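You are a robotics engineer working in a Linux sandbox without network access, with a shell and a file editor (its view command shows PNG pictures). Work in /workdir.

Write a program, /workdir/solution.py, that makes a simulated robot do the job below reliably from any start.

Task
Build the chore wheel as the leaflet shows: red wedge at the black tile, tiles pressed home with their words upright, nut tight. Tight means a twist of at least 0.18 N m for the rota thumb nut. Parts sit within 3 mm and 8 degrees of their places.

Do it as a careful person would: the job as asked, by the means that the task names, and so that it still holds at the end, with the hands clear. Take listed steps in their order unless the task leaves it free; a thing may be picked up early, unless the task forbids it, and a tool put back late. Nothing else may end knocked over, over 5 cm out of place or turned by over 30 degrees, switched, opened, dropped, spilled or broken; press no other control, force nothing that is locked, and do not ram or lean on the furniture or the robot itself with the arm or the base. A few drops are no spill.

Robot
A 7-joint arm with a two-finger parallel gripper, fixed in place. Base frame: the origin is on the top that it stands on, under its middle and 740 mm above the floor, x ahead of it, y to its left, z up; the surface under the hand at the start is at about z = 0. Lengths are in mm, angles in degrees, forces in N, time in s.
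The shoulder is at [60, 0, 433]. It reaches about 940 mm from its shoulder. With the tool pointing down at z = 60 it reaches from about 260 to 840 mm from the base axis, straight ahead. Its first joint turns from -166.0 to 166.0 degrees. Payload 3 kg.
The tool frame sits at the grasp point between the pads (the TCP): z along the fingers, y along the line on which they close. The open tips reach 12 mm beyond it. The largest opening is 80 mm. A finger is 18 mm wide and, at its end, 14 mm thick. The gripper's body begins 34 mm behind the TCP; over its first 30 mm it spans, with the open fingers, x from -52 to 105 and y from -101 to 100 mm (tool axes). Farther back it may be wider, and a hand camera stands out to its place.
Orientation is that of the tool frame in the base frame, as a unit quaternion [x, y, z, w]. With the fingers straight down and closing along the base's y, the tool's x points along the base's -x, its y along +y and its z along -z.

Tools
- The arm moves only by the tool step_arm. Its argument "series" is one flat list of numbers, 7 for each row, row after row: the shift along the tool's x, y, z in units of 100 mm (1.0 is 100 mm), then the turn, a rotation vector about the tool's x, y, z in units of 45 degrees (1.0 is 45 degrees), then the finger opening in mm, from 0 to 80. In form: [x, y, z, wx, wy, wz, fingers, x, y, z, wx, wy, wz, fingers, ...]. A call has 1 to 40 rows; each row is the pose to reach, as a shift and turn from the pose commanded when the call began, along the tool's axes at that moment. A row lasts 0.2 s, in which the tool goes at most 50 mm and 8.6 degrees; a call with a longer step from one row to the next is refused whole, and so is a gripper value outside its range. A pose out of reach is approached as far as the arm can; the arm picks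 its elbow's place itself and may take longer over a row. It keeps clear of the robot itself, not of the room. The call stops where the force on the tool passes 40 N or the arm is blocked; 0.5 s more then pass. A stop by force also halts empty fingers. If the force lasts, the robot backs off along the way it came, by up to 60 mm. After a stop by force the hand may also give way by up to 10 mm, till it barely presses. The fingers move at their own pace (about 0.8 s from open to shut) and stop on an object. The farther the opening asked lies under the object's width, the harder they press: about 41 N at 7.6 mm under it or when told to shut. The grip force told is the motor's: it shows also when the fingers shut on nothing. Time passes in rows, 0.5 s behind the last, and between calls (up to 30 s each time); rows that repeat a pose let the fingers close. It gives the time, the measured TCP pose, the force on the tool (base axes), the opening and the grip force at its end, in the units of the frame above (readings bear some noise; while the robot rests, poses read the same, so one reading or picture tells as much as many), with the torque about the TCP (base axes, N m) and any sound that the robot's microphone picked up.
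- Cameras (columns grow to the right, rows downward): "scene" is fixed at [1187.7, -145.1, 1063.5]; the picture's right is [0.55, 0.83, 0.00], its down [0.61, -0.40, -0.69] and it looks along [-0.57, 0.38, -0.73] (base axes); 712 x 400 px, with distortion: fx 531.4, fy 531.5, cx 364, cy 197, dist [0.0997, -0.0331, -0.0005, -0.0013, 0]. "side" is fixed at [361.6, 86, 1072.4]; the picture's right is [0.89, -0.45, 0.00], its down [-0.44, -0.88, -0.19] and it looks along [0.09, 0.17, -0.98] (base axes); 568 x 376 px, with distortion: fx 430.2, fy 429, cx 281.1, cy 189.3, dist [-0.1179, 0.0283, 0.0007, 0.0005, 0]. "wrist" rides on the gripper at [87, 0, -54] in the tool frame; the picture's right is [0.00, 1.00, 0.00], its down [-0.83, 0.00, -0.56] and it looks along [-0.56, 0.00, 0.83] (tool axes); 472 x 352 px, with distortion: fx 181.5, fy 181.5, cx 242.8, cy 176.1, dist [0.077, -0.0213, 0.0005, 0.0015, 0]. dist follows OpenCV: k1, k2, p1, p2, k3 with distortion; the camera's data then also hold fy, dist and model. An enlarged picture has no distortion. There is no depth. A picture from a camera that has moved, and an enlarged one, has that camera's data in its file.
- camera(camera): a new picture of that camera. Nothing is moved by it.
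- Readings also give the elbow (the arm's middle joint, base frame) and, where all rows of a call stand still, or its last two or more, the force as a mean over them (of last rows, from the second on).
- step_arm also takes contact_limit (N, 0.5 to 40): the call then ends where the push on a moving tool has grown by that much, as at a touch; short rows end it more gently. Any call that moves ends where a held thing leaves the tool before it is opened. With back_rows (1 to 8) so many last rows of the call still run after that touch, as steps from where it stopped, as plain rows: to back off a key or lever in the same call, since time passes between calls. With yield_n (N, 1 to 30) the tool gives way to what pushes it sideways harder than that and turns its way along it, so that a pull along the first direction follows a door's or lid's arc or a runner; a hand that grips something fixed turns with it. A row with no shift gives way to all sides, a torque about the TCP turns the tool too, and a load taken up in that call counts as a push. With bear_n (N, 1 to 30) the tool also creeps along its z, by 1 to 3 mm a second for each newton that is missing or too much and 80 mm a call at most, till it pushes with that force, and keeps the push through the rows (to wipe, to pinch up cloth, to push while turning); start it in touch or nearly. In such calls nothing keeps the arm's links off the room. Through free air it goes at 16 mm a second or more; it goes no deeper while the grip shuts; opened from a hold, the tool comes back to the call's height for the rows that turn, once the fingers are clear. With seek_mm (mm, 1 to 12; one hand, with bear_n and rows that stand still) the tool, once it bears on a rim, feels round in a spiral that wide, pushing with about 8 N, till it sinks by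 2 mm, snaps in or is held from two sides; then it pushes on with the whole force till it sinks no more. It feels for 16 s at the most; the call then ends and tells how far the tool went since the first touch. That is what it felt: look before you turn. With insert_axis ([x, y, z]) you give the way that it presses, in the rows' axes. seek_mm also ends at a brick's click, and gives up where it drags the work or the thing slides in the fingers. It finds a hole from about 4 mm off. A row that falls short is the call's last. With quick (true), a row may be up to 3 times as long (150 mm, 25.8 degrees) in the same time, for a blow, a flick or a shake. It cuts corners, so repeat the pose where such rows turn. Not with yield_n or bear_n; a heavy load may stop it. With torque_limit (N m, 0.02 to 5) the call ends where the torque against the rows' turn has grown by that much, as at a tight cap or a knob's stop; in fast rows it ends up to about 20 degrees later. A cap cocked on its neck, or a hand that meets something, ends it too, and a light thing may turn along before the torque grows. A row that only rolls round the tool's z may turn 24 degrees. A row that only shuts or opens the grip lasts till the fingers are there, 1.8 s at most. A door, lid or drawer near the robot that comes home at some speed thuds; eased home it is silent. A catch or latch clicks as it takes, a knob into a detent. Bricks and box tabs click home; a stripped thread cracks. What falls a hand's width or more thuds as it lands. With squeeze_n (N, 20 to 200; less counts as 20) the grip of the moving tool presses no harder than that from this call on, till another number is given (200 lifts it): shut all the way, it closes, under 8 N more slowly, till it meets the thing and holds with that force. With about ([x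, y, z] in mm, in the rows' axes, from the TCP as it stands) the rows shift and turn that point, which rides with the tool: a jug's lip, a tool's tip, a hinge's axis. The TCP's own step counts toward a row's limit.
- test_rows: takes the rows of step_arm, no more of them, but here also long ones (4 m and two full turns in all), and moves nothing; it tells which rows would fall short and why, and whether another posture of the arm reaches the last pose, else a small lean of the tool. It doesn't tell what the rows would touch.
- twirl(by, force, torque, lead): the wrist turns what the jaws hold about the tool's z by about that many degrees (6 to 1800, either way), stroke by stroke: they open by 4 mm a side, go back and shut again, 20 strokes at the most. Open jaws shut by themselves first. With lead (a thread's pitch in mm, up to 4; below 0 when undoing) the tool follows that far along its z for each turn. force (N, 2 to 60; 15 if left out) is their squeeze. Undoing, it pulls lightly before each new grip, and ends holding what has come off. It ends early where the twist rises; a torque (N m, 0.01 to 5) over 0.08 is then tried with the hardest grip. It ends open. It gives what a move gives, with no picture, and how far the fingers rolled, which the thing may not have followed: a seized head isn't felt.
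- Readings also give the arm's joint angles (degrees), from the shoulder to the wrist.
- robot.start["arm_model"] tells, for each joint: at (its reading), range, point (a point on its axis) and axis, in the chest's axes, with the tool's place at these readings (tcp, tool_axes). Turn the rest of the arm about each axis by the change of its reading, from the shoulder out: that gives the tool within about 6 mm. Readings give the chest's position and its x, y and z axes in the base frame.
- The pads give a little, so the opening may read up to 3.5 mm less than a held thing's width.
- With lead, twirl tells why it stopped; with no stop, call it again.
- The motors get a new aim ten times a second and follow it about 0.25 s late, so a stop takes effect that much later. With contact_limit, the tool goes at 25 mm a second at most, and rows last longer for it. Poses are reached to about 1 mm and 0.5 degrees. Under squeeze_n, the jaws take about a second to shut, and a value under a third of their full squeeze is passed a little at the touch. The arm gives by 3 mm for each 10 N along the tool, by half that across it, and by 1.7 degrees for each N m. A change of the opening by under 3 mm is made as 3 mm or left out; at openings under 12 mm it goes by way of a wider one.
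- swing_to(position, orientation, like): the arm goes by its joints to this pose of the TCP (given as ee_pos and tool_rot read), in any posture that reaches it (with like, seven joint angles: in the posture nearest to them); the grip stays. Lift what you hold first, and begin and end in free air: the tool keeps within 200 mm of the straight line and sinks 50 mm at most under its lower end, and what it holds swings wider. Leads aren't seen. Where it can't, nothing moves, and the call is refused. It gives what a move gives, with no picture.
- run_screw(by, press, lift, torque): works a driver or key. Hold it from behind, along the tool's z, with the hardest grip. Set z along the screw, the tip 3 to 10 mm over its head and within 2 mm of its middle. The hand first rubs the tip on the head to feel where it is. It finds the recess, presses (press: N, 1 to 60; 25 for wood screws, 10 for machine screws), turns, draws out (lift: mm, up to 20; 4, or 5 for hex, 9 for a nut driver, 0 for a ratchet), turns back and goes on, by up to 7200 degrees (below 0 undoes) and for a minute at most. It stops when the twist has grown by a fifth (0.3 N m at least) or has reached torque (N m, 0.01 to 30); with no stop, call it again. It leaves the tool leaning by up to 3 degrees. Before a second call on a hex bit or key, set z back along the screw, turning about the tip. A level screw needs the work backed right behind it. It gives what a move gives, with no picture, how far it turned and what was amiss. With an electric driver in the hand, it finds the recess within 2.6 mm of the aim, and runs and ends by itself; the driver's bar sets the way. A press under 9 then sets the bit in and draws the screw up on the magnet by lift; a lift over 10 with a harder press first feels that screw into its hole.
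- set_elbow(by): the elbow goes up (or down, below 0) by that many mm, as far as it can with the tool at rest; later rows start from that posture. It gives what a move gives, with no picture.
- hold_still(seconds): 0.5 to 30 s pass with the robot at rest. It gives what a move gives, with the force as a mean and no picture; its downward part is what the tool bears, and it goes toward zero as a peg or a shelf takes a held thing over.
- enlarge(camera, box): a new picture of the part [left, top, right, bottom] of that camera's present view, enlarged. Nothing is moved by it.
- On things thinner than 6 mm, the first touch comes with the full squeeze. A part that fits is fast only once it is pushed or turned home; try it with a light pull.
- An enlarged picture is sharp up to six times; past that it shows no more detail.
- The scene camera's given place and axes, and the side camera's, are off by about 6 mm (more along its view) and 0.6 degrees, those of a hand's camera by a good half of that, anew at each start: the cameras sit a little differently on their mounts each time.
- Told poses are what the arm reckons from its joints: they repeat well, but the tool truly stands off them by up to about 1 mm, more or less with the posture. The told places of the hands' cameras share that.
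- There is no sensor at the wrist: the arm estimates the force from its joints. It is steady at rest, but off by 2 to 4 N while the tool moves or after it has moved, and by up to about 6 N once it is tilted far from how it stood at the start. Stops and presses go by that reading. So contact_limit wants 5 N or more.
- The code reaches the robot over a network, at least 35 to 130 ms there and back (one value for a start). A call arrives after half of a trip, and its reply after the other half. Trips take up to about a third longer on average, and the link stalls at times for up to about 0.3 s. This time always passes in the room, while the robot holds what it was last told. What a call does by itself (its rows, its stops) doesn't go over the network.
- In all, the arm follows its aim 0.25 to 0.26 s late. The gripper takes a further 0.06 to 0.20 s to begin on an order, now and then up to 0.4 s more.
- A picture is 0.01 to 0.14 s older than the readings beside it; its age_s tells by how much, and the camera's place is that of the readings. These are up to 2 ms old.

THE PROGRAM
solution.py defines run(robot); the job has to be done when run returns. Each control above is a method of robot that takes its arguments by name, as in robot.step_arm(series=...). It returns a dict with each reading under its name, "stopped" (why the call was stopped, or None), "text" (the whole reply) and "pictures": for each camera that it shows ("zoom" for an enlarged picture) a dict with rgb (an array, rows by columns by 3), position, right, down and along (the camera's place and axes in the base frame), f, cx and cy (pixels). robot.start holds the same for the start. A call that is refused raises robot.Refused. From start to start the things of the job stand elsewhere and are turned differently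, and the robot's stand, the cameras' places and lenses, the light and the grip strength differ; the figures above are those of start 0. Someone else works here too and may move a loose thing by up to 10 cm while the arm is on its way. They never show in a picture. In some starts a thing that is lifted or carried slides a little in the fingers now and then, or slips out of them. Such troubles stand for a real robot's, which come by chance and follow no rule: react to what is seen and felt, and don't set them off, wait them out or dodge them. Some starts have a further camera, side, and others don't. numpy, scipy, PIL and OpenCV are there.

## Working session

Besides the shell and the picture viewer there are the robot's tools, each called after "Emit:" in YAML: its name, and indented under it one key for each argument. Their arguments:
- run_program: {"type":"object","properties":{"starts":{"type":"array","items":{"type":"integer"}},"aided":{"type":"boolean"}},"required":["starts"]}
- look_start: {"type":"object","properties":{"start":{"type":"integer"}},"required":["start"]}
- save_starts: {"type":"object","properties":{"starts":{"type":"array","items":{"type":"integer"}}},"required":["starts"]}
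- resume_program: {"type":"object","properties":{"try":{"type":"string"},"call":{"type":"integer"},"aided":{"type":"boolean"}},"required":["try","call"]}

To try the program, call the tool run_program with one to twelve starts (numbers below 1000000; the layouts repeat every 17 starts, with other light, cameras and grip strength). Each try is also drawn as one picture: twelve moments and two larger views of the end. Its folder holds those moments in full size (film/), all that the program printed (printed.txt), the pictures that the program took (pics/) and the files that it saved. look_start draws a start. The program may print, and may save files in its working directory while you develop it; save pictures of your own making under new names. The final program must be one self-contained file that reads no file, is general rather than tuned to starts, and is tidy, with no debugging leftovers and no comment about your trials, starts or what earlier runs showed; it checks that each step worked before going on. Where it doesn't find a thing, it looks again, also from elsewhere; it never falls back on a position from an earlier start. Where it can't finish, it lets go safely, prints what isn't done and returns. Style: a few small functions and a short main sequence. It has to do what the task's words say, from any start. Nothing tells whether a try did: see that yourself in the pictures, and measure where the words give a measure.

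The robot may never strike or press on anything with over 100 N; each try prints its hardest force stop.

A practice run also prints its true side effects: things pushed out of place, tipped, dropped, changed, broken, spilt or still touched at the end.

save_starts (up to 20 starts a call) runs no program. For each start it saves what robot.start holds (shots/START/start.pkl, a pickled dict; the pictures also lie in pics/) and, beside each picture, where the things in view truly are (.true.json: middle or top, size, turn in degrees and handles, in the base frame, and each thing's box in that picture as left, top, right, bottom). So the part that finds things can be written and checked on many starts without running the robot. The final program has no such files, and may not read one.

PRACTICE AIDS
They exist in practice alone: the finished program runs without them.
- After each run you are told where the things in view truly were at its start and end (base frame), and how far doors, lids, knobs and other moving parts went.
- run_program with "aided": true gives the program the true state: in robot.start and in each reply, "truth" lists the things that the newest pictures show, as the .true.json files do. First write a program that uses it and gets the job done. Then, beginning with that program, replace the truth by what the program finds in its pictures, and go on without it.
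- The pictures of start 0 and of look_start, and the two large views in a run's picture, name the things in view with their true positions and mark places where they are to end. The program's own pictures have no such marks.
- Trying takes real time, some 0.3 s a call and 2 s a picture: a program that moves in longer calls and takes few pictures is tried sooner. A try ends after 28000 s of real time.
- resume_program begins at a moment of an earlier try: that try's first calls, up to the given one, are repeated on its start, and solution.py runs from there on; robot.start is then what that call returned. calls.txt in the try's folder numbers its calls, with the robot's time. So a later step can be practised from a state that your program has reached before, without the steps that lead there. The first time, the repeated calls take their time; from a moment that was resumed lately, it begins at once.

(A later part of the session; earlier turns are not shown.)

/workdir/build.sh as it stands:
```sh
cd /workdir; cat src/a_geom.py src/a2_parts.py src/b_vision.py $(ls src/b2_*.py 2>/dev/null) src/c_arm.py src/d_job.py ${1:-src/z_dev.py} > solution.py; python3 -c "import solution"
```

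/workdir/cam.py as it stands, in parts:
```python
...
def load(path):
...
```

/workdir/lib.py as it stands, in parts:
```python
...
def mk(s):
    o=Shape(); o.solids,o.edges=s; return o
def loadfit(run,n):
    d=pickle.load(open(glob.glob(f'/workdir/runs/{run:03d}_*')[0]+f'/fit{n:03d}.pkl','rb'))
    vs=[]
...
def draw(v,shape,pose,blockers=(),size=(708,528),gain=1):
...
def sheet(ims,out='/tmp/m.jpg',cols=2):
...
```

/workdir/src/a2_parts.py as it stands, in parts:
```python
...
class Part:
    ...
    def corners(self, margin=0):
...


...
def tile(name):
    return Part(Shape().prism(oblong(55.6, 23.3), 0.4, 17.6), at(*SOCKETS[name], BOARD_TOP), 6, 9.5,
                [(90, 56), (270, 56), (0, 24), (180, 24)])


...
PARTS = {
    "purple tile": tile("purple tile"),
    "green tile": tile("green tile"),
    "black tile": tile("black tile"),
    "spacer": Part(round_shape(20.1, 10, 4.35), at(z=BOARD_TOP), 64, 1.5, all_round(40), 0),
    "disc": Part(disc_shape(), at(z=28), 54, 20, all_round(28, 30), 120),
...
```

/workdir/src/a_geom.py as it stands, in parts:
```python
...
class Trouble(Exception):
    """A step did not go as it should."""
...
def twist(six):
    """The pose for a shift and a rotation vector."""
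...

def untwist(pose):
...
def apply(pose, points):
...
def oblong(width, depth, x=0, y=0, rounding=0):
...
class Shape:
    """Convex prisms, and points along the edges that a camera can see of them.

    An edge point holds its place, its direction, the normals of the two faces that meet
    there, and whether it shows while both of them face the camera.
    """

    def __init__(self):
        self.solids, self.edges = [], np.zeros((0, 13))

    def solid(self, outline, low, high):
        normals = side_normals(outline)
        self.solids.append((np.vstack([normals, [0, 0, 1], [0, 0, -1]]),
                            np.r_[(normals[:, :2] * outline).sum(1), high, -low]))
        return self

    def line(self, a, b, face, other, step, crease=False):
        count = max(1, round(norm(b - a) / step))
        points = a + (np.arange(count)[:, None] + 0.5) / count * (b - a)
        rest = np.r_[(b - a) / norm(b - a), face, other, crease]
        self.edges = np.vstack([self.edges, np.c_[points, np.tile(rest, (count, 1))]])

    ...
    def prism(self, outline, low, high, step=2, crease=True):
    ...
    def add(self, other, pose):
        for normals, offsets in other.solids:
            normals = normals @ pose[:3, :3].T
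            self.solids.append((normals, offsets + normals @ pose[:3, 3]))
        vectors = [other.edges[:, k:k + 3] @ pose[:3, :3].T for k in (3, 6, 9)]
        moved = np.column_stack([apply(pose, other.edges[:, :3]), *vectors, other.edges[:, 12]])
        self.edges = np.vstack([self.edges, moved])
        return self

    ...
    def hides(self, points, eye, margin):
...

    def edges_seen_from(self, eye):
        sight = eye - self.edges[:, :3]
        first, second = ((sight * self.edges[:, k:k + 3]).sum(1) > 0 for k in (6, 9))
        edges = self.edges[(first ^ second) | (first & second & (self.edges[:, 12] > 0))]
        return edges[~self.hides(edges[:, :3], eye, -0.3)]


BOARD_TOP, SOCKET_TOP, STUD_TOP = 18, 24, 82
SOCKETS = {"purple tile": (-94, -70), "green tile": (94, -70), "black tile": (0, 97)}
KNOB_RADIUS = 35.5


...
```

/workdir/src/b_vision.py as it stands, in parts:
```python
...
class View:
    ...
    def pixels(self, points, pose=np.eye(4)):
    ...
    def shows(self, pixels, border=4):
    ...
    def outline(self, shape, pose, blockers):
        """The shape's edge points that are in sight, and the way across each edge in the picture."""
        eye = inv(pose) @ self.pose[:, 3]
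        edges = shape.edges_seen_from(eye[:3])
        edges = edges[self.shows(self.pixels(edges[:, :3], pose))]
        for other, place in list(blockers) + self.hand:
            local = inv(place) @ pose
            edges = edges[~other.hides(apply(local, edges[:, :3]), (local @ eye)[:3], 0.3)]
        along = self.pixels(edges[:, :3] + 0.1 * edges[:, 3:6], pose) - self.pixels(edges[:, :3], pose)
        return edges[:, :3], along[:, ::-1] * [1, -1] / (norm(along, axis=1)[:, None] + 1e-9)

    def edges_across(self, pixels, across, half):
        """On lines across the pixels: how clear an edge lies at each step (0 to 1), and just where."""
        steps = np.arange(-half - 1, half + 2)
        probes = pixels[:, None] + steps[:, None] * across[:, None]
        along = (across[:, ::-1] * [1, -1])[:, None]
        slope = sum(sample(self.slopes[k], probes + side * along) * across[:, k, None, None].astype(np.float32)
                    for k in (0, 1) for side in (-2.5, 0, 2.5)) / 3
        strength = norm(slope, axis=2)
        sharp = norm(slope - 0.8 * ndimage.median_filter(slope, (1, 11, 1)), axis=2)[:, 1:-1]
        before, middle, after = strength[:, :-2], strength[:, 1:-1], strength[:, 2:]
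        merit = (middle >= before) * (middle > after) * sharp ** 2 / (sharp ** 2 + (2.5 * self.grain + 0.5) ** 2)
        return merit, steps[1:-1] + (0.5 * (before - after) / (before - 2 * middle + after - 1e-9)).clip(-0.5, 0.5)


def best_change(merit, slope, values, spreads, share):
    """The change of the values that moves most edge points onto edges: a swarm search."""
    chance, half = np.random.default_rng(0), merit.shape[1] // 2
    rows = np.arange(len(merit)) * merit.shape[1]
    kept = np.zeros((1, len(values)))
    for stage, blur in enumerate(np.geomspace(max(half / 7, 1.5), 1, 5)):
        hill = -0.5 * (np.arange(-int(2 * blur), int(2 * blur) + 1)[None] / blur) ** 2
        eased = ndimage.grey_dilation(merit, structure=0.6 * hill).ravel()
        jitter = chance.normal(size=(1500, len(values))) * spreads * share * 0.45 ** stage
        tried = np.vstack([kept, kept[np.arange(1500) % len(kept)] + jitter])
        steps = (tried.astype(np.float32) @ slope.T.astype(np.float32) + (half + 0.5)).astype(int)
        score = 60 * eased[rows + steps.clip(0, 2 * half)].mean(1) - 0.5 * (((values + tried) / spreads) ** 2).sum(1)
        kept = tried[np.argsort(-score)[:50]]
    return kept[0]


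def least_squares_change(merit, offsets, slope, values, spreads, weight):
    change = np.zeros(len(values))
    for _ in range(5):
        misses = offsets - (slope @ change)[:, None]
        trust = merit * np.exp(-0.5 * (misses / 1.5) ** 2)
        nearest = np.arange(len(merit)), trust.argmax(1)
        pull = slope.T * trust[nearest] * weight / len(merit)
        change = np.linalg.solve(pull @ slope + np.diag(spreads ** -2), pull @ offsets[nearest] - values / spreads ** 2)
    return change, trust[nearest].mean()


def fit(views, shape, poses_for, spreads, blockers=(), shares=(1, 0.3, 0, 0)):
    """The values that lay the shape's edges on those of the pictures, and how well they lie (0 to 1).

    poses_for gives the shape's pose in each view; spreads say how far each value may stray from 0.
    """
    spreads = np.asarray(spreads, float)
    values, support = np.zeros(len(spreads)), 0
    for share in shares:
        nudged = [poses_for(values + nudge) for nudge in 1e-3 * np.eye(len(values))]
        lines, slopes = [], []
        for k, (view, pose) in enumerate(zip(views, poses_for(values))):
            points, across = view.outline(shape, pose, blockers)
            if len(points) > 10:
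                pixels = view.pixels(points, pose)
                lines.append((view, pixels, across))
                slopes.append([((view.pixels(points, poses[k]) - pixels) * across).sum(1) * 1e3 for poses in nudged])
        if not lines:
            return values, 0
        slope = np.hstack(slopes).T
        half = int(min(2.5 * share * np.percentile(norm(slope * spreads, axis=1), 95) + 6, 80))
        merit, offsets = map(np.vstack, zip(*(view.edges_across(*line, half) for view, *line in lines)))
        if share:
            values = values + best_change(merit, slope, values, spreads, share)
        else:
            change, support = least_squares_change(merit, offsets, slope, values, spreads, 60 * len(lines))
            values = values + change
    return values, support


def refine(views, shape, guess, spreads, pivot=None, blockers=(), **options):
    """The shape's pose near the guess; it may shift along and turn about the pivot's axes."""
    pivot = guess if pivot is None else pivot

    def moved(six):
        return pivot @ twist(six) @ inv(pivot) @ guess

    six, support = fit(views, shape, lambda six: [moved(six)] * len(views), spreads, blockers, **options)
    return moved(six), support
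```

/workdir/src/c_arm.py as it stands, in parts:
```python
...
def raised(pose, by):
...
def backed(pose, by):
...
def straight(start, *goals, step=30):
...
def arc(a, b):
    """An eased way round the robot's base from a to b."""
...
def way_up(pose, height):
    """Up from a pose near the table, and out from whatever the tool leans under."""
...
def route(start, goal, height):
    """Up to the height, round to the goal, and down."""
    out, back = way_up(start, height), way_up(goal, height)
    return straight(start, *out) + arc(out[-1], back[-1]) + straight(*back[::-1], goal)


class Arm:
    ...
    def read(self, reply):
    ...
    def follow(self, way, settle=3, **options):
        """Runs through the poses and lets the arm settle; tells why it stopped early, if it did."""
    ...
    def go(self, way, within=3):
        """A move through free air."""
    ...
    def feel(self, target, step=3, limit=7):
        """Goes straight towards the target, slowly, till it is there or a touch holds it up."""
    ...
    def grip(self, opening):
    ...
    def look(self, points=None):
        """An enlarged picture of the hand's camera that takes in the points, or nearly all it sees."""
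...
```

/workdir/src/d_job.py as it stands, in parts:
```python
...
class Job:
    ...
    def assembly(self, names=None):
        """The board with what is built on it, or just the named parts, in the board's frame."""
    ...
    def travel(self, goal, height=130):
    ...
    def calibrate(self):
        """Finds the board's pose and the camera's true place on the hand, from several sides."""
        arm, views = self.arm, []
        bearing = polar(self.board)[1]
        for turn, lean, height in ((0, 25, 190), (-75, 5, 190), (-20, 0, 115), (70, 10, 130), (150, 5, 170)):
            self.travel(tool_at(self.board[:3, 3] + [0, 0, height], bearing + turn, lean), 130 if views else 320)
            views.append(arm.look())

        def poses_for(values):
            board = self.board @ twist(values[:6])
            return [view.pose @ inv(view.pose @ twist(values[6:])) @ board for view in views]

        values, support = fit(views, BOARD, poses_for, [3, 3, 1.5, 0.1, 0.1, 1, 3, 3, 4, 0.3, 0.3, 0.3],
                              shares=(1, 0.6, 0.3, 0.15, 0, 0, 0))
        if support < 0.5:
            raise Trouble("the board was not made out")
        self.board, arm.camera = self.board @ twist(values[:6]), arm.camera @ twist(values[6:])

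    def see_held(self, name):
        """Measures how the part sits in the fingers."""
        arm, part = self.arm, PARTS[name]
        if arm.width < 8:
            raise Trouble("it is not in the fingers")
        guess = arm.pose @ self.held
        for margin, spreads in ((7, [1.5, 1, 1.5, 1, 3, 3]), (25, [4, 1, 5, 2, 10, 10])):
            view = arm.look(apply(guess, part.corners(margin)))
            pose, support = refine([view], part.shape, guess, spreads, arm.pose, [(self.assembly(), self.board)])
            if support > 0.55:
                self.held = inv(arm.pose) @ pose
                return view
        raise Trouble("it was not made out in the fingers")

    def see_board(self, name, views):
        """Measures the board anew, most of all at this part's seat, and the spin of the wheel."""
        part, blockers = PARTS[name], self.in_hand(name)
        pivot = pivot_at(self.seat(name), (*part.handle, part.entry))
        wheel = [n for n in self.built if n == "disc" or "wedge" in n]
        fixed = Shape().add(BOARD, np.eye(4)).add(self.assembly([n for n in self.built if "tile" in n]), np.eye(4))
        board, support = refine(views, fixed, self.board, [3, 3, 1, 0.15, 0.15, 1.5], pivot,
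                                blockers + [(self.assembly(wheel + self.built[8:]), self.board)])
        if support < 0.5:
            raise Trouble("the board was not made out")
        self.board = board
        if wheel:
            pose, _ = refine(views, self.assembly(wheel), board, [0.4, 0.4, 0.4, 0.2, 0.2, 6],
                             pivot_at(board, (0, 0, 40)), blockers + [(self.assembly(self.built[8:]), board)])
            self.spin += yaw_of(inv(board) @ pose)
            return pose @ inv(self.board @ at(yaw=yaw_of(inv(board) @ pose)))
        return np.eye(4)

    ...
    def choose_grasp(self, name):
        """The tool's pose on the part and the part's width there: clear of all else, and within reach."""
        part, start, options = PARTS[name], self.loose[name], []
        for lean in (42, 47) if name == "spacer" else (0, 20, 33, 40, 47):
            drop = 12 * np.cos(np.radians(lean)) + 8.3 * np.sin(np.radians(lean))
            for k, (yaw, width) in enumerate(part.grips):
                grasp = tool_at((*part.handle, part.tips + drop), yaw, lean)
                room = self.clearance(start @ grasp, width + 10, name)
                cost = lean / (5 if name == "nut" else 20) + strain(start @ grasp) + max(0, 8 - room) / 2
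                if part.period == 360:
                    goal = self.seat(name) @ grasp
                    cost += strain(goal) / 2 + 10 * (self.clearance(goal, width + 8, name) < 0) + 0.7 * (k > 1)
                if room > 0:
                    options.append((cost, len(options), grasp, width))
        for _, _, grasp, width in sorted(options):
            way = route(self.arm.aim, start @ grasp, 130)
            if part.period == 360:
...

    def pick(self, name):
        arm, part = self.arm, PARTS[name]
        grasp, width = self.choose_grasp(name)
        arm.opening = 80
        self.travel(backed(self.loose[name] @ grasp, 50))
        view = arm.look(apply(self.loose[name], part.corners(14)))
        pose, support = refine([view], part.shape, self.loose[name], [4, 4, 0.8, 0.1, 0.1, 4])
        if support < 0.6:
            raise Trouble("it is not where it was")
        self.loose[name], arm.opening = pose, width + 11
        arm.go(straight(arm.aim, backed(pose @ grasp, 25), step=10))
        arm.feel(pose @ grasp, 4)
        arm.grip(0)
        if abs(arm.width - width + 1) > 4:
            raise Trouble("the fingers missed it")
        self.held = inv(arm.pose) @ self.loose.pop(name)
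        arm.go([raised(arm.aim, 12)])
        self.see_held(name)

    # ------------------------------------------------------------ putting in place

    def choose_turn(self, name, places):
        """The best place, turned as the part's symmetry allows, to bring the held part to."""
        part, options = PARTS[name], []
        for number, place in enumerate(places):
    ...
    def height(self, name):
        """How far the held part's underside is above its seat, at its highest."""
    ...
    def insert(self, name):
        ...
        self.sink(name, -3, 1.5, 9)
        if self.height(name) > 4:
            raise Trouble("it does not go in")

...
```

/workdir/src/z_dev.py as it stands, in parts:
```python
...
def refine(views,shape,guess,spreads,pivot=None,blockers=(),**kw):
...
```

```bash
cd /workdir && cat > t24.py <<'E'
from lib import *
from scipy.optimize import least_squares
def per_edge(v,pose,L=56,W=24,H=18,bl=()):
    sh=Shape().prism(oblong(L,W),0,H,1)
    eye=(inv(pose)@v.pose[:,3])[:3]
    pts,ac=v.outline(sh,pose,bl); px=v.pixels(pts,pose); m,o=v.edges_across(px,ac,8)
    t=m*np.exp(-.5*(o/4)**2); k=t.argmax(1); i=np.arange(len(k))
    return pts,ac,px+ac*o[i,k][:,None],m[i,k]
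def solve(items,fixz):
    # items: (view, pose0, static)
    M=[per_edge(v,p) for v,p,_ in items]
    def res(x):
        out=[]
        for j,((v,p,st),(pts,ac,f,w)) in enumerate(zip(items,M)):
            q=pts*[x[0]/56,x[1]/24,1]; q[:,2]=x[3]+(x[2]-x[3])*pts[:,2]/18
            s=x[4+6*j:10+6*j]; P=p@twist(s)
            out.append(((v.pixels(q,P)-f)*ac).sum(1)*w**2)
            if st: out.append([(P[2,3]-fixz)*8,P[2,0]*1000,P[2,1]*1000])
        out.append([(x[2]+x[3]-18)*20])
        return np.concatenate(out)
    r=least_squares(res,np.r_[56,24,18,0,np.zeros(6*len(items))],loss='soft_l1',f_scale=.5)
    return r
items=[]
for run,n,st in [(10,2,1),(10,9,1),(10,16,1),(12,1,1),(12,2,0),(12,4,0),(10,11,0),(10,4,0),(10,3,0)]:
    d=loadfit(run,n); v=d['views'][0]
    p,s=refine([v],Shape().prism(oblong(55.8,23.6),.3,17.7),d['result'][0],[3,3,3,.1 if st else 1,.1 if st else 1,1])
    items.append((v,p,st))
    r=solve(items[-1:],4); print(run,n,r.x[:4],(p@twist(r.x[4:]))[:3,3],np.abs(r.fun).mean())
r=solve(items,4); print(r.x[:4]); 
for j,(v,p,st) in enumerate(items): print(untwist(p@twist(r.x[4+6*j:10+6*j])))
sh=Shape().prism(oblong(*r.x[:2]),r.x[3],r.x[2])
sheet([draw(items[j][0],sh,items[j][1]@twist(r.x[4+6*j:10+6*j]),gain=1.5) for j in (0,3,4,5)])
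E
python3 t24.py; python3 -c "
import json
for t in json.load(open('shots/2/pics/000_scene.true.json'))['things']: print(t)" | cut -c1-260 | head -12
```

```text
10 2 [56.12 24.04 17.22  0.78] [739.26 316.35   4.  ] 0.4911597486832123
10 9 [56.16 23.94 17.38  0.62] [737.75 402.16   4.  ] 0.21789704916453084
10 16 [55.84 23.89 17.15  0.85] [741.09 230.33   4.  ] 0.1742174892193451
12 1 [56.57 24.31 18.2  -0.2 ] [740.39 317.67   4.  ] 0.3498332810453711
12 2 [60.96 25.08 17.81  0.19] [740.16 322.84  16.11] 0.49813564277815514
12 4 [53.44 22.17 17.03  0.97] [281.01 206.98  56.13] 0.5842297572322449
10 11 [54.87 23.63 16.91  1.09] [470.27 191.78  59.93] 0.21601956648915402
10 4 [55.91 24.23 17.55  0.45] [283.32 209.04  52.44] 0.4613375338439014
10 3 [54.7  23.38 17.14  0.86] [741.53 315.73  15.57] 0.36955077122536445
[56.16 23.84 17.44  0.56]
[739.12 316.36   3.83   0.43   0.46  91.31]
[737.8  402.15   4.07   0.04   0.04  91.34]
[740.47 230.31   3.15   0.39   0.4   91.33]
[740.46 316.35   6.35  -0.2    0.19  91.27]
[740.41 317.33  20.39   2.04  -2.6   91.19]
[286.25 206.82  51.01  -0.51  -0.1   -4.22]
[470.19 193.28  57.5   -0.89   1.3   -2.88]
[282.89 208.03  53.27   0.1    0.63  -2.4 ]
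[739.12 315.63  13.71   0.95   0.51  91.01]
{'name': 'rota board', 'centre': [383.0, 291.0, 41.0], 'size': [264.0, 244.0, 82.0], 'yaw': -4.0, 'tilt': 0, 'foot_top_z': [0.0, 82.0], 'box': [283, 163, 405, 269]}
{'name': 'nylon spacer', 'centre': [174.0, 244.0, 9.0], 'size': [40.0, 40.0, 10.0], 'yaw': -177.0, 'tilt': 0, 'foot_top_z': [4.0, 14.0], 'box': [287, 160, 301, 173]}
{'name': 'rota disc', 'centre': [100.0, 368.0, 23.0], 'size': [140.0, 140.0, 38.0], 'yaw': 3.0, 'tilt': 0, 'foot_top_z': [4.0, 42.0], 'box': [297, 116, 345, 153]}
{'name': 'hub cap', 'centre': [38.0, 238.0, 17.0], 'size': [43.0, 43.0, 26.0], 'yaw': -177.0, 'tilt': 0, 'foot_top_z': [4.0, 30.0], 'box': [267, 127, 280, 142]}
{'name': 'red room wedge', 'centre': [632.0, 234.0, 17.0], 'size': [112.0, 50.0, 26.0], 'yaw': 1.0, 'tilt': 0, 'foot_top_z': [4.0, 30.0], 'box': [357, 279, 384, 318]}
{'name': 'yellow room wedge', 'centre': [629.0, 395.0, 17.0], 'size': [112.0, 50.0, 26.0], 'yaw': 1.0, 'tilt': 0, 'foot_top_z': [4.0, 30.0], 'box': [412, 250, 440, 286]}
{'name': 'blue room wedge', 'centre': [631.0, 314.0, 17.0], 'size': [112.0, 50.0, 26.0], 'yaw': 1.0, 'tilt': 0, 'foot_top_z': [4.0, 30.0], 'box': [384, 264, 412, 301]}
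{'name': 'rota thumb nut', 'centre': [106.0, 241.0, 12.0], 'size': [30.0, 30.0, 16.0], 'yaw': -177.0, 'tilt': 0, 'foot_top_z': [4.0, 20.0], 'box': [277, 146, 288, 155]}
{'name': 'black bins tile', 'centre': [742.0, 230.0, 13.0], 'size': [56.0, 24.0, 18.0], 'yaw': 91.0, 'tilt': 0, 'foot_top_z': [4.0, 22.0], 'box': [380, 324, 406, 347]}
{'name': 'green floors tile', 'centre': [739.0, 402.0, 13.0], 'size': [56.0, 24.0, 18.0], 'yaw': 91.0, 'tilt': 0, 'foot_top_z': [4.0, 22.0], 'box': [441, 289, 468, 311]}
{'name': 'purple bath tile', 'centre': [741.0, 316.0, 13.0], 'size': [56.0, 24.0, 18.0], 'yaw': 91.0, 'tilt': 0, 'foot_top_z': [4.0, 22.0], 'box': [411, 306, 437, 329]}
```

View /tmp/m.jpg

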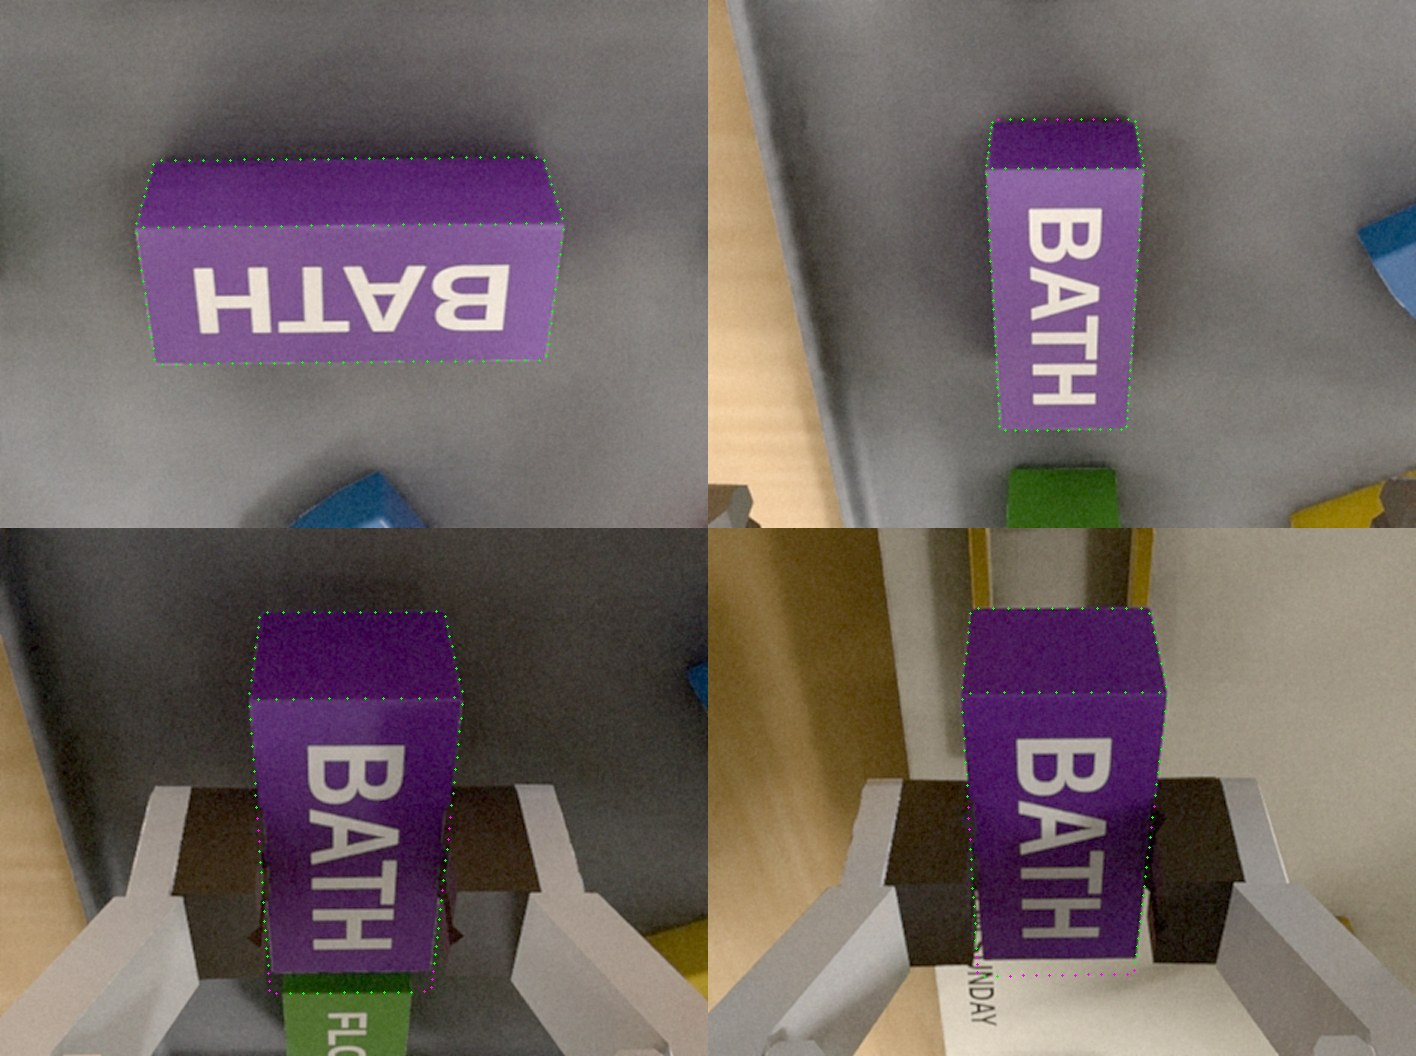

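```bash
cd /workdir && python3 - <<'E'
s=open('src/a_geom.py').read()
s=s.replace('''    An edge point holds its place, its direction, the normals of the two faces that meet
    there, and whether it shows while both of them face the camera.
    """

    def __init__(self):
        self.solids, self.edges = [], np.zeros((0, 13))
''','''    An edge point holds its place, its direction, the normals of the two faces that meet
    there, whether it shows while both of them face the camera, and the size of its bevel.
    """

    def __init__(self, bevel=0):
        self.solids, self.edges, self.bevel = [], np.zeros((0, 14)), bevel
''')
s=s.replace("rest = np.r_[(b - a) / norm(b - a), face, other, crease]","rest = np.r_[(b - a) / norm(b - a), face, other, crease, self.bevel * (np.dot(face, other) < 0.3)]")
s=s.replace("other.edges[:, 12]])","other.edges[:, 12:]])")
a=s.index("    def edges_seen_from"); b=s.index("BOARD_TOP, SOCKET_TOP")
s=s[:a]+'''    def edges_seen_from(self, eye):
        """The places and directions of the edge points that show from there."""
        points, directions, face, other, crease, bevel = np.split(self.edges, [3, 6, 9, 12, 13], axis=1)
        first, second = (((eye - points) * normal).sum(1, keepdims=True) for normal in (face, other))
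        shown = ((first * second < 0) | (first > 0) & (crease > 0))[:, 0]
        shown[shown] = ~self.hides(points[shown], eye, -0.3)
        inward = np.where(first * second > 0, (face + other) / 2, np.where(abs(first) > abs(second), face, other))
        return (points - bevel * inward)[shown], directions[shown]


'''+s[b:]
open('src/a_geom.py','w').write(s)
s=open('src/b_vision.py').read()
a=s.index("        edges = shape.edges_seen_from"); b=s.index("    def edges_across")
s=s[:a]+'''        points, directions = shape.edges_seen_from(eye[:3])
        pixels = self.pixels(points, pose)
        seen = self.shows(pixels)
        for other, place in list(blockers) + self.hand:
            local = inv(place) @ pose
            seen[seen] = ~other.hides(apply(local, points[seen]), (local @ eye)[:3], 0.3)
        along = (self.pixels(points + 0.1 * directions, pose) - pixels)[seen]
        return points[seen], along[:, ::-1] * [1, -1] / (norm(along, axis=1)[:, None] + 1e-9)

'''+s[b:]
open('src/b_vision.py','w').write(s)
s=open('lib.py').read()
s=s.replace("o=Shape(); o.solids,o.edges=s; return o","o=Shape(); o.solids,o.edges=s\n    if o.edges.shape[1]<14: o.edges=np.c_[o.edges,0*o.edges[:,0]]\n    return o")
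s+='''
from scipy.optimize import minimize
def score_dims(make,x,items):
    sh=make(*x); tot=[]; poses=[]
    for v,p,sp,bl in items:
        q,s=refine([v],sh,p,sp,None,bl,shares=(.3,0,0)); tot.append(s); poses.append(q)
    return np.array(tot),poses
'''
open('lib.py','w').write(s)
E
cat > t25.py <<'E'
from lib import *
items=[]
for run,n,st in [(10,2,1),(10,9,1),(10,16,1),(12,1,1),(12,2,0),(12,4,0),(10,11,0),(10,4,0),(10,3,0),(10,18,0),(10,10,0),(10,17,0)]:
    d=loadfit(run,n); v=d['views'][0]
    g=d['guess'] if st or run==10 else d['guess']
    sp=[4,4,4,.1,.1,1] if st else [4,4,4,1.5,1.5,1]
    p,s=refine([v],Shape(.7).prism(oblong(56,24),0,18),g,sp)
    items.append((v,p,sp,[]))
for c in (0,.3,.5,.7,.9,1.1):
    s,ps=score_dims(lambda c:Shape(c).prism(oblong(56,24),0,18),[c],items)
    print(c,s.mean().round(3),s,[round(float(p[2,3]),1) for p in ps[:4]])
    if c==.7:
        for (v,*_),p in list(zip(items,ps))[4:]: print('    ',untwist(inv(v.tool)@p)[:3], np.degrees((inv(v.tool)@p)[:2,2]))
E
python3 t25.py
```

```text
0 0.748 [0.79 0.84 0.78 0.87 0.73 0.72 0.77 0.76 0.66 0.67 0.68 0.7 ] [3.4, 3.3, 2.8, 5.4]
0.3 0.749 [0.77 0.86 0.77 0.87 0.73 0.73 0.81 0.74 0.62 0.7  0.68 0.72] [4.0, 4.0, 3.3, 6.0]
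0.5 0.755 [0.74 0.85 0.76 0.87 0.73 0.74 0.81 0.76 0.67 0.7  0.73 0.71] [4.3, 4.5, 3.4, 6.3]
0.7 0.761 [0.73 0.83 0.77 0.87 0.73 0.74 0.84 0.76 0.71 0.67 0.75 0.72] [4.3, 4.9, 3.7, 6.7]
     [-0.89  0.22 23.03] [0.57 0.45]
     [-2.67 -0.16 22.69] [3.31 0.96]
     [-7.22  1.3  22.04] [21.67 -0.69]
     [-0.98  0.33 21.05] [ 1.18 -0.68]
     [-0.07  0.49 19.62] [-0.5  -0.13]
     [ 2.15  0.76 20.38] [-0.08  0.51]
     [-8.05  0.79 21.7 ] [21.56 -0.18]
     [-2.22  1.49 22.16] [1.3  0.33]
0.9 0.764 [0.75 0.79 0.76 0.86 0.74 0.74 0.86 0.8  0.75 0.63 0.77 0.72] [4.7, 5.3, 4.2, 7.0]
1.1 0.778 [0.74 0.75 0.75 0.85 0.74 0.76 0.85 0.82 0.81 0.71 0.78 0.75] [5.2, 5.7, 4.6, 7.4]
```

```bash
cd /workdir && python3 - <<'E'
s=open('src/b_vision.py').read()
a=s.index("def least_squares_change"); b=s.index("def refine(")
s=s[:a]+'''def least_squares_change(merit, offsets, slope, values, spreads, weight):
    """The change that fits the nearest edges best; offsets and slope count in standard errors."""
    change = np.zeros(len(values))
    for _ in range(5):
        trust = merit * np.exp(-0.5 * ((offsets - (slope @ change)[:, None]) / 2.5) ** 2)
        nearest = np.arange(len(merit)), trust.argmax(1)
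        pull = slope.T * trust[nearest] * weight / len(merit)
        change = np.linalg.solve(pull @ slope + np.diag(spreads ** -2), pull @ offsets[nearest] - values / spreads ** 2)
    return change, trust[nearest].mean()


def fit(views, shape, poses_for, spreads, blockers=(), shares=(1, 0.3, 0, 0)):
    """The values that lay the shape's edges on those of the pictures, and how well they lie (0 to 1).

    poses_for gives the shape's pose in each view; spreads say how far each value may stray from 0.
    """
    spreads = np.asarray(spreads, float)
    values, support = np.zeros(len(spreads)), 0
    for share in shares:
        nudged = [poses_for(values + nudge) for nudge in 1e-3 * np.eye(len(values))]
        lines, slopes, errors = [], [], []
        for k, (view, pose) in enumerate(zip(views, poses_for(values))):
            points, across = view.outline(shape, pose, blockers)
            if len(points) > 10:
                pixels = view.pixels(points, pose)
                lines.append((view, pixels, across))
                slopes.append([((view.pixels(points, poses[k]) - pixels) * across).sum(1) * 1e3 for poses in nudged])
                scale = view.picture["f"] / norm(apply(pose, points) - view.pose[:3, 3], axis=1)
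                errors.append(np.hypot(0.15 * scale, 0.45))
        if not lines:
            return values, 0
        slope, error = np.hstack(slopes).T, np.concatenate(errors)[:, None]
        half = int(min(2.5 * share * np.percentile(norm(slope * spreads, axis=1), 95) + 7, 80))
        merit, offsets = map(np.vstack, zip(*(view.edges_across(*line, half) for view, *line in lines)))
        if share:
            values = values + best_change(merit, slope, values, spreads, share, 1.5 * error.mean())
        else:
            change, support = least_squares_change(merit, offsets / error, slope / error, values, spreads, 25 * len(lines))
            values = values + change
    return values, support


'''+s[b:]
s=s.replace("def best_change(merit, slope, values, spreads, share):","def best_change(merit, slope, values, spreads, share, sharpest):")
s=s.replace("np.geomspace(max(half / 7, 1.5), 1, 5)","np.geomspace(max(half / 7, 1.5), max(sharpest, 1), 5)")
open('src/b_vision.py','w').write(s)
s=open('src/a2_parts.py').read()
s=s.replace("Shape().prism(oblong(55.6, 23.3), 0.4, 17.6)","Shape(0.55).prism(oblong(56, 24), 0, 18, 1.5)")
open('src/a2_parts.py','w').write(s)
s=open('src/d_job.py').read()
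s=s.replace("[3, 3, 1.5, 0.1, 0.1, 1, 3, 3, 4, 0.3, 0.3, 0.3]","[3, 3, 0.25, 0.05, 0.05, 1, 3, 3, 4, 0.3, 0.3, 0.3]")
s=s.replace("+ 0.7 * (k > 1)","+ (k > 1) * width / 8")
a=s.index("    def see_held"); b=s.index("    def see_board")
s=s[:a]+'''    def see_held(self, name):
        """Measures how the part sits in the fingers: as it did, unless it fits much better elsewhere."""
        arm, part = self.arm, PARTS[name]
        if arm.width < 8:
            raise Trouble("it is not in the fingers")
        guess, blockers = arm.pose @ self.held, [(self.assembly(), self.board)]
        for margin in (7, 25):
            views = [arm.look(apply(guess, part.corners(margin)))]
            pose, support = refine(views, part.shape, guess, [0.4, 0.8, 0.4, 0.5, 0.7, 0.7], arm.pose, blockers)
            slid, rival = refine(views, part.shape, guess, margin * np.array([.25, .1, .3, .15, .5, .5]), arm.pose, blockers)
            if max(support, rival) > 0.6:
                self.held = inv(arm.pose) @ (slid if rival > support + 0.07 else pose)
                return
        raise Trouble("it was not made out in the fingers")

'''+s[b:]
a=s.index("    def pick(self"); b=s.index("    # ------------------------------------------------------------ putting")
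s=s[:a]+'''    def pick(self, name):
        arm, part = self.arm, PARTS[name]
        grasp, width = self.choose_grasp(name)
        arm.opening = 80
        self.travel(way_up(self.loose[name] @ grasp, 110)[-1])
        views = [arm.look(apply(self.loose[name], part.corners(16)))]
        pose, support = refine(views, part.shape, self.loose[name], [4, 4, 0.5, 0.1, 0.1, 4])
        if support < 0.6:
            raise Trouble("it is not where it was")
        self.loose[name], arm.opening = pose, width + 11
        arm.go(straight(arm.aim, backed(pose @ grasp, 55), backed(pose @ grasp, 25), step=15))
        arm.feel(pose @ grasp, 4)
        arm.follow([arm.aim], settle=2)
        views.append(arm.look(apply(pose, part.corners(7))))
        pose, support = refine(views, part.shape, pose, [1, 1, 0.4, 0.1, 0.1, 1])
        self.loose[name] = pose
        arm.grip(0)
        if abs(arm.width - width + 1) > 4:
            raise Trouble("the fingers missed it")
        self.held = inv(arm.pose) @ self.loose.pop(name)
        arm.go([raised(arm.aim, 12)])
        self.see_held(name)

'''+s[b:]
s=s.replace("if self.height(name) > 4:\n            raise","if self.height(name) > 5:\n            raise")
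open('src/d_job.py','w').write(s)
s=open('src/c_arm.py').read()
s=s.replace('''    out, back = way_up(start, height), way_up(goal, height)
''','''    out, back = ([pose] if pose[2, 3] > height - 25 else way_up(pose, height) for pose in (start, goal))
''')
s=s.replace("return straight(start, *out) + arc(out[-1], back[-1]) + straight(*back[::-1], goal)","return straight(start, *out) + arc(out[-1], back[-1]) + straight(*back[::-1], goal)")
open('src/c_arm.py','w').write(s)
E
sh build.sh
```

```text
(no output)
```

Emit:
run_program:
  starts: [2]
  aided: true

```text
start 2: the program crashed; ended at 239 s after 172 calls; force stops 0; side effects: none; picture: runs/013_start2/film.png
truly, at the start (base frame, mm): rota board middle [383.0, 291.0, 41.0], turned -4.0 degrees; nylon spacer middle [174.0, 244.0, 9.0], turned -177.0 degrees; rota disc middle [100.0, 368.0, 23.0], turned 3.0 degrees; hub cap middle [38.0, 238.0, 17.0], turned -177.0 degrees; red room wedge middle [632.0, 234.0, 17.0], turned 1.0 degrees; yellow room wedge middle [629.0, 395.0, 17.0], turned 1.0 degrees; blue room wedge middle [631.0, 314.0, 17.0], turned 1.0 degrees; rota thumb nut middle [106.0, 241.0, 12.0], turned -177.0 degrees; black bins tile middle [742.0, 230.0, 13.0], turned 91.0 degrees; green floors tile middle [739.0, 402.0, 13.0], turned 91.0 degrees; purple bath tile middle [741.0, 316.0, 13.0], turned 91.0 degrees
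truly, at the end (base frame, mm): rota board middle [383.0, 291.0, 41.0], turned -4.0 degrees; nylon spacer middle [382.0, 271.0, 23.0], turned 73.0 degrees; rota disc middle [382.0, 271.0, 47.0], turned -4.0 degrees; hub cap middle [38.0, 238.0, 17.0], turned -177.0 degrees; red room wedge middle [632.0, 234.0, 17.0], turned 1.0 degrees; yellow room wedge middle [629.0, 395.0, 17.0], turned 1.0 degrees; blue room wedge middle [630.0, 308.0, 17.0], turned 0.0 degrees; rota thumb nut middle [106.0, 241.0, 12.0], turned -177.0 degrees; black bins tile middle [388.0, 367.0, 27.0], turned -4.0 degrees; green floors tile middle [471.0, 195.0, 27.0], turned -4.0 degrees; purple bath tile middle [283.0, 207.0, 27.0], turned -4.0 degrees; grey piece tray middle [671.0, 315.0, 6.0], turned 1.0 degrees; blue network plug middle [718.0, 496.0, 7.0], turned -157.0 degrees; blue network plug middle [758.0, 496.0, 7.0], turned 29.0 degrees; red network plug middle [846.0, 381.0, 7.0], turned -32.0 degrees; yellow network plug middle [782.0, 496.0, 7.0], turned -96.0 degrees
 0.06  0.13  0.06] F [1.0, 0.3, 3.1] w 28.1 
    go<bring [-0.52 -0.51 56.88  0.06  0.13  0.06] F [0.9, 0.4, 3.1] w 28.1 
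    go<bring [-0.18  0.41 56.58  0.06  0.13  0.06] F [1.7, -0.5, 3.0] w 28.1 
    feel<sink [ 0.36  0.06 47.58  0.06  0.13  0.06] F [1.5, -0.1, 2.0] w 28.1 
  [57] see_held<insert<place [-0.02  0.01  0.09 -0.01 -0.01 -0.02] 0.72
  [58] see_held<insert<place [-0.02  0.01  0.09 -0.02 -0.04 -0.02] 0.72
    feel<sink [0.42 0.17 3.59 0.07 0.14 0.08] F [1.3, 0.0, 3.0] w 28.1 
    feel<sink [ 0.35 -0.13 -0.41  0.07  0.14  0.08] F [-0.2, -0.4, 3.4] w 28.1 stopped in row 5: touch
    feel<sink [ 0.44  0.07 -0.51  0.07  0.14  0.08] F [-1.0, -1.1, 4.1] w 28.1 stopped in row 2: touch
    grip<let_go [ 0.44  0.07 -0.61  0.07  0.14  0.08] F [-0.7, -0.9, 3.2] w 37.8 
    let_go<place  F [1.3, -0.6, 0.8] w 37.8 
    grip<check  F [-0.2, -0.6, 2.4] w 80.0 
  [59] see_board<check<place [ 0.04 -0.07 -0.33  0.07  0.01 -0.03] 0.65
  [60] check<place [ 0.56 -0.07 -0.27  0.13 -0.07  0.  ] 0.74
spin 0
blue wedge grasp yaw 90 lean 0 13 [649.46  28.44  28.    91.  ] t 224.7
  [61] pick [-0.79  2.11  0.58  0.04  0.01 -0.04] 0.83
    feel<pick  F [0.3, -0.7, 3.2] w 23.8 
    pick  F [0.4, -0.5, 2.4] w 23.8 
  [62] pick [-0.01 -0.24  0.53  0.06 -0.01  0.03] 0.81
    grip<pick  F [0.3, -0.8, 2.7] w 12.9 
  [63] see_held<pick [ 0.16  0.76 -0.07  0.12 -0.38  0.19] 0.82
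  [64] see_held<pick [ 0.23  0.77 -0.12  0.15 -0.54  0.23] 0.82
    go<travel [ -72.63 -273.99   66.51    0.06   -0.66 -115.48] F [1.2, -0.1, 3.6] w 0.0 stopped in row 5: the held thing left the tool; the commanded pose is now the measured one
Traceback (most recent call last):
  File "solution.py", line 858, in run
    job.place(name); print('spin',round(job.spin,2))
    ~~~~~~~~~^^^^^^
  File "solution.py", line 779, in place
    self.bring(name)
    ~~~~~~~~~~^^^^^^
  File "solution.py", line 726, in bring
    self.travel(high, high[2, 3])
    ~~~~~~~~~~~^^^^^^^^^^^^^^^^^^
  File "solution.py", line 579, in travel
    self.arm.go(route(self.arm.aim, goal, height))
    ~~~~~~~~~~~^^^^^^^^^^^^^^^^^^^^^^^^^^^^^^^^^^^
  File "solution.py", line 501, in go
    raise Trouble(stopped)
<run_path>.Trouble: stopped in row 5: the held thing left the tool; the commanded pose is now the measured one
```

```bash
cd /workdir && grep -v -E 'let_go|grip<|feel<pick|^    pick' runs/013_start2/printed.txt | sed 's/<place//; s/<bring//; s/stopped in row//' | cut -c1-190 | head -112
```

```text
calib [ 0.43  0.74  0.02 -0.01  0.02  0.26] [-1.4   2.41 -5.78  0.21  0.53  0.45]
purple tile grasp yaw 90 lean 0 56 [750.74  24.89  25.5  181.  ] t 26.5
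  [1] pick [ 0.36  0.93  0.8   0.1   0.01 -0.03] 0.84
  [2] pick [ 0.14 -0.06  0.16  0.17 -0.    0.01] 0.79
  [3] see_held<pick [-0.18 -0.28 -0.   -0.1  -0.32 -0.26] 0.77
  [4] see_held<pick [-0.45 -0.38 -0.06 -0.42  0.9  -0.14] 0.76
  [5] see_board [ 0.16  0.73 -0.11 -0.04  0.06 -0.15] 0.81
  [6] see_held [-0.08 -0.04  0.1  -0.07  0.35  0.08] 0.78
  [7] see_held [-0.11 -0.06  0.11 -0.11  0.42  0.04] 0.77
  [8] see_board [-0.22 -0.36  0.06 -0.01 -0.09  0.17] 0.83
    go [-0.42 -0.31  9.36  0.27  0.22 -0.13] F [0.0, 0.6, 2.7] w 55.0 
    go [-0.42 -0.31  9.36  0.27  0.22 -0.13] F [0.1, 0.6, 2.7] w 55.0 
    go [ 0.28  0.54  9.36  0.04 -0.19 -0.13] F [0.7, 0.3, 3.8] w 55.0 
    feel<sink [ 0.24  0.68  1.96  0.11 -0.11 -0.13] F [1.2, -1.0, 5.7] w 55.0  8: touch
    feel<sink [ 0.24  0.68  2.06  0.11 -0.11 -0.13] F [1.2, -0.1, 2.0] w 55.0  2: touch
  [9] see_held<insert [ 0.45 -0.01 -0.18  0.08  0.22  0.16] 0.89
  [10] see_held<insert [ 0.55  0.01 -0.25  0.17  0.27  0.27] 0.89
    feel<sink [ 0.28  0.15  2.34 -0.11 -0.19 -0.29] F [2.2, -0.5, 1.0] w 55.0  3: touch
    press [-0.1  -0.08  0.44  0.13  0.06 -0.2 ] F [0.8, 0.2, 2.2] w 55.0 heard: snap |  8: touch
  [11] see_board<check [-0.12  0.28 -0.09 -0.01  0.02 -0.09] 0.72
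  [12] check [-0.11 -0.03  0.72  1.24  0.48  0.08] 0.94
spin 0
green tile grasp yaw 90 lean 20 56 [789.08  30.63  27.62 181.  ] t 66.5
  [13] pick [ 0.66  0.48  0.75  0.08 -0.   -0.02] 0.86
  [14] pick [-0.03 -0.1   0.39  0.17 -0.02  0.12] 0.83
  [15] see_held<pick [-0.13  0.29  0.26  0.04 -1.28  0.1 ] 0.79
  [16] see_held<pick [-0.18  0.3   0.37  0.06 -1.61  0.19] 0.8
  [17] see_board [0.7  0.35 0.39 0.08 0.04 0.13] 0.8
  [18] see_held [ 0.03  0.08  0.04 -0.11 -0.37  0.22] 0.87
  [19] see_held [ 0.06  0.11  0.04 -0.07 -0.46  0.29] 0.87
  [20] see_board [-0.51 -0.28 -0.22  0.06 -0.02 -0.12] 0.82
    go [ 0.15 -0.36  9.13  0.11  0.17 -0.14] F [-0.5, -0.7, 4.0] w 55.0 
    go [ 0.15 -0.36  9.13  0.11  0.17 -0.14] F [-0.5, -0.8, 4.0] w 55.0 
    go [ 0.27  0.34  9.13 -0.12 -0.27 -0.22] F [-0.5, -0.4, 2.9] w 55.0 
    feel<sink [ 0.56  0.99  1.43 -0.02 -0.33 -0.12] F [-0.2, -1.4, 6.7] w 55.0 
  [21] see_held<insert [ 0.19 -0.   -0.15 -0.09  0.55 -0.01] 0.88
  [22] see_held<insert [ 0.25 -0.01 -0.22 -0.1   0.73 -0.02] 0.88
    feel<sink [ 0.53  0.65  2.05 -0.57 -0.25 -0.14] F [-0.7, -1.2, 4.8] w 55.0  3: touch
    press [ 0.07  0.08  0.35 -0.41 -0.24 -0.14] F [-0.6, 0.6, 2.4] w 55.0 heard: snap |  9: touch
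  [23] see_board<check [-0.13  0.21  0.66  0.04 -0.1   0.06] 0.57
  [24] check [-0.03 -0.04  0.72  1.34 -0.04 -0.06] 0.87
spin 0
black tile grasp yaw 90 lean 0 56 [719.74  18.64  25.5  181.  ] t 106.5
  [25] pick [0.44 0.38 0.17 0.11 0.   0.08] 0.86
  [26] pick [ 0.06 -0.25  0.53  0.1   0.02 -0.07] 0.84
  [27] see_held<pick [-0.46  0.81  0.13 -0.21 -0.68 -0.02] 0.71
  [28] see_held<pick [-1.06  0.78  0.06 -0.28  1.38 -0.34] 0.73
  [29] see_board [-0.37 -0.58 -0.8  -0.09  0.19 -0.15] 0.88
  [30] see_held [ 0.06  0.08 -1.33  0.16  0.7  -0.21] 0.53
  [31] see_held [-0.54  0.08  3.66 -0.18 -0.04 -0.46] 0.71
  [32] see_board [-0.07  0.14  0.31 -0.1   0.07  0.05] 0.81
    go [ 0.01  0.09  9.25  0.05 -0.15 -0.23] F [0.6, -0.5, 2.5] w 55.0 
    feel<sink [ 0.27  1.02  3.45  0.3  -0.39 -0.06] F [1.8, -1.2, 4.5] w 55.0  8: touch
    feel<sink [-0.01  0.63  1.94 -0.12 -0.16 -0.14] F [3.1, 3.1, 5.6] w 55.0 
  [33] see_held<insert [ 0.81 -0.01 -0.23  0.27 -0.55 -0.04] 0.8
  [34] see_held<insert [ 1.02  0.03 -0.37  0.44 -0.62  0.17] 0.81
    feel<sink [ 0.06 -0.16 -0.    0.34 -0.03 -0.34] F [0.5, -0.6, 5.1] w 55.0 heard: snap |  3: touch
    feel<sink [ 0.1  -0.2  -0.    0.26 -0.11 -0.34] F [-0.6, -1.2, 12.7] w 55.0 
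  [35] see_board<check [-0.23 -0.62 -0.05  0.   -0.05  0.01] 0.7
  [36] check [-0.19  0.13  0.48  0.7  -0.03 -0.52] 0.82
spin 0
spacer grasp yaw -90 lean 42 40 [269.32  64.96  19.97  93.  ] t 144.2
  [37] pick [ 0.46 -1.34  0.3   0.    0.   -0.14] 0.96
  [38] pick [ 0.06  0.08 -0.09 -0.01 -0.   -0.01] 0.94
  [39] see_held<pick [ 0.12  0.49  0.03 -0.01 -0.36  0.05] 0.91
  [40] see_held<pick [ 0.19  0.49  0.12  0.06 -0.89  0.06] 0.91
  [41] see_board [ 1.11 -0.61 -0.35 -0.01  0.01 -0.08] 0.76
  [42] see_held [-0.63  0.    0.51 -0.02  0.42  0.  ] 0.82
  [43] see_held [-0.87 -0.03  0.62 -0.08  0.64 -0.24] 0.82
  [44] see_board [-0.05  0.32  0.05 -0.07  0.01  0.1 ] 0.76
    go [-0.07  0.15 66.61 -0.1   0.15 90.07] F [1.3, -0.2, 3.7] w 37.8 
    feel<sink [ 0.14  0.39 57.61 -0.1   0.15 90.07] F [2.7, -0.6, 4.9] w 37.8 
  [45] see_held<insert [-0.16  0.02  0.08 -0.01  0.16  0.01] 0.85
  [46] see_held<insert [-0.2   0.01  0.09 -0.05  0.24 -0.01] 0.85
    feel<sink [ 0.48  0.36 49.24  0.02  0.27 90.06] F [2.0, -0.5, 4.2] w 37.8  5: touch
    feel<sink [ 0.28  0.44 48.84  0.02  0.27 90.06] F [1.4, -0.2, 4.3] w 37.8  2: touch
    feel<sink [ 0.17  0.97 -0.26  0.02  0.27 90.06] F [1.2, -1.5, 4.8] w 37.8  35: touch
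    feel<sink [ 0.27  0.98 -0.26  0.02  0.27 90.06] F [1.3, -0.8, 4.6] w 37.8  2: touch
  [47] see_board<check [-0.23  0.19 -0.11  0.13 -0.07 -0.08] 0.74
  [48] check [ 0.45  0.38 -0.22 -0.17 -0.98 -0.26] 0.97
spin 0
disc grasp yaw 90 lean 0 28 [370.17  83.8   36.    93.  ] t 185.1
  [49] pick [-0.15  0.58  0.34  0.01  0.01 -0.48] 0.87
  [50] pick [ 0.07 -0.09  0.1   0.01 -0.01 -0.  ] 0.84
  [51] see_held<pick [-0.03  0.16  0.07  0.    0.13  0.09] 0.81
  [52] see_held<pick [-0.04  0.16  0.08  0.    0.15  0.1 ] 0.81
  [53] see_board [-0.46 -0.05  0.59 -0.03  0.01  0.07] 0.67
  [54] see_held [-0.05  0.   -0.01  0.02  0.   -0.02] 0.71
  [55] see_held [-0.06  0.01 -0.01  0.02  0.01 -0.03] 0.71
  [56] see_board [ 0.1   0.09  0.05 -0.03  0.02 -0.04] 0.66
    go [-0.52 -0.51 56.88  0.06  0.13  0.06] F [1.0, 0.3, 3.1] w 28.1 
    go [-0.52 -0.51 56.88  0.06  0.13  0.06] F [0.9, 0.4, 3.1] w 28.1 
    go [-0.18  0.41 56.58  0.06  0.13  0.06] F [1.7, -0.5, 3.0] w 28.1 
    feel<sink [ 0.36  0.06 47.58  0.06  0.13  0.06] F [1.5, -0.1, 2.0] w 28.1 
  [57] see_held<insert [-0.02  0.01  0.09 -0.01 -0.01 -0.02] 0.72
  [58] see_held<insert [-0.02  0.01  0.09 -0.02 -0.04 -0.02] 0.72
    feel<sink [0.42 0.17 3.59 0.07 0.14 0.08] F [1.3, 0.0, 3.0] w 28.1 
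    feel<sink [ 0.35 -0.13 -0.41  0.07  0.14  0.08] F [-0.2, -0.4, 3.4] w 28.1  5: touch
    feel<sink [ 0.44  0.07 -0.51  0.07  0.14  0.08] F [-1.0, -1.1, 4.1] w 28.1  2: touch
  [59] see_board<check [ 0.04 -0.07 -0.33  0.07  0.01 -0.03] 0.65
  [60] check [ 0.56 -0.07 -0.27  0.13 -0.07  0.  ] 0.74
spin 0
blue wedge grasp yaw 90 lean 0 13 [649.46  28.44  28.    91.  ] t 224.7
  [61] pick [-0.79  2.11  0.58  0.04  0.01 -0.04] 0.83
  [62] pick [-0.01 -0.24  0.53  0.06 -0.01  0.03] 0.81
  [63] see_held<pick [ 0.16  0.76 -0.07  0.12 -0.38  0.19] 0.82
  [64] see_held<pick [ 0.23  0.77 -0.12  0.15 -0.54  0.23] 0.82
    go<travel [ -72.63 -273.99   66.51    0.06   -0.66 -115.48] F [1.2, -0.1, 3.6] w 0.0  5: the held thing left the tool; the commanded pose is now the measured one
Traceback (most recent call last):
```

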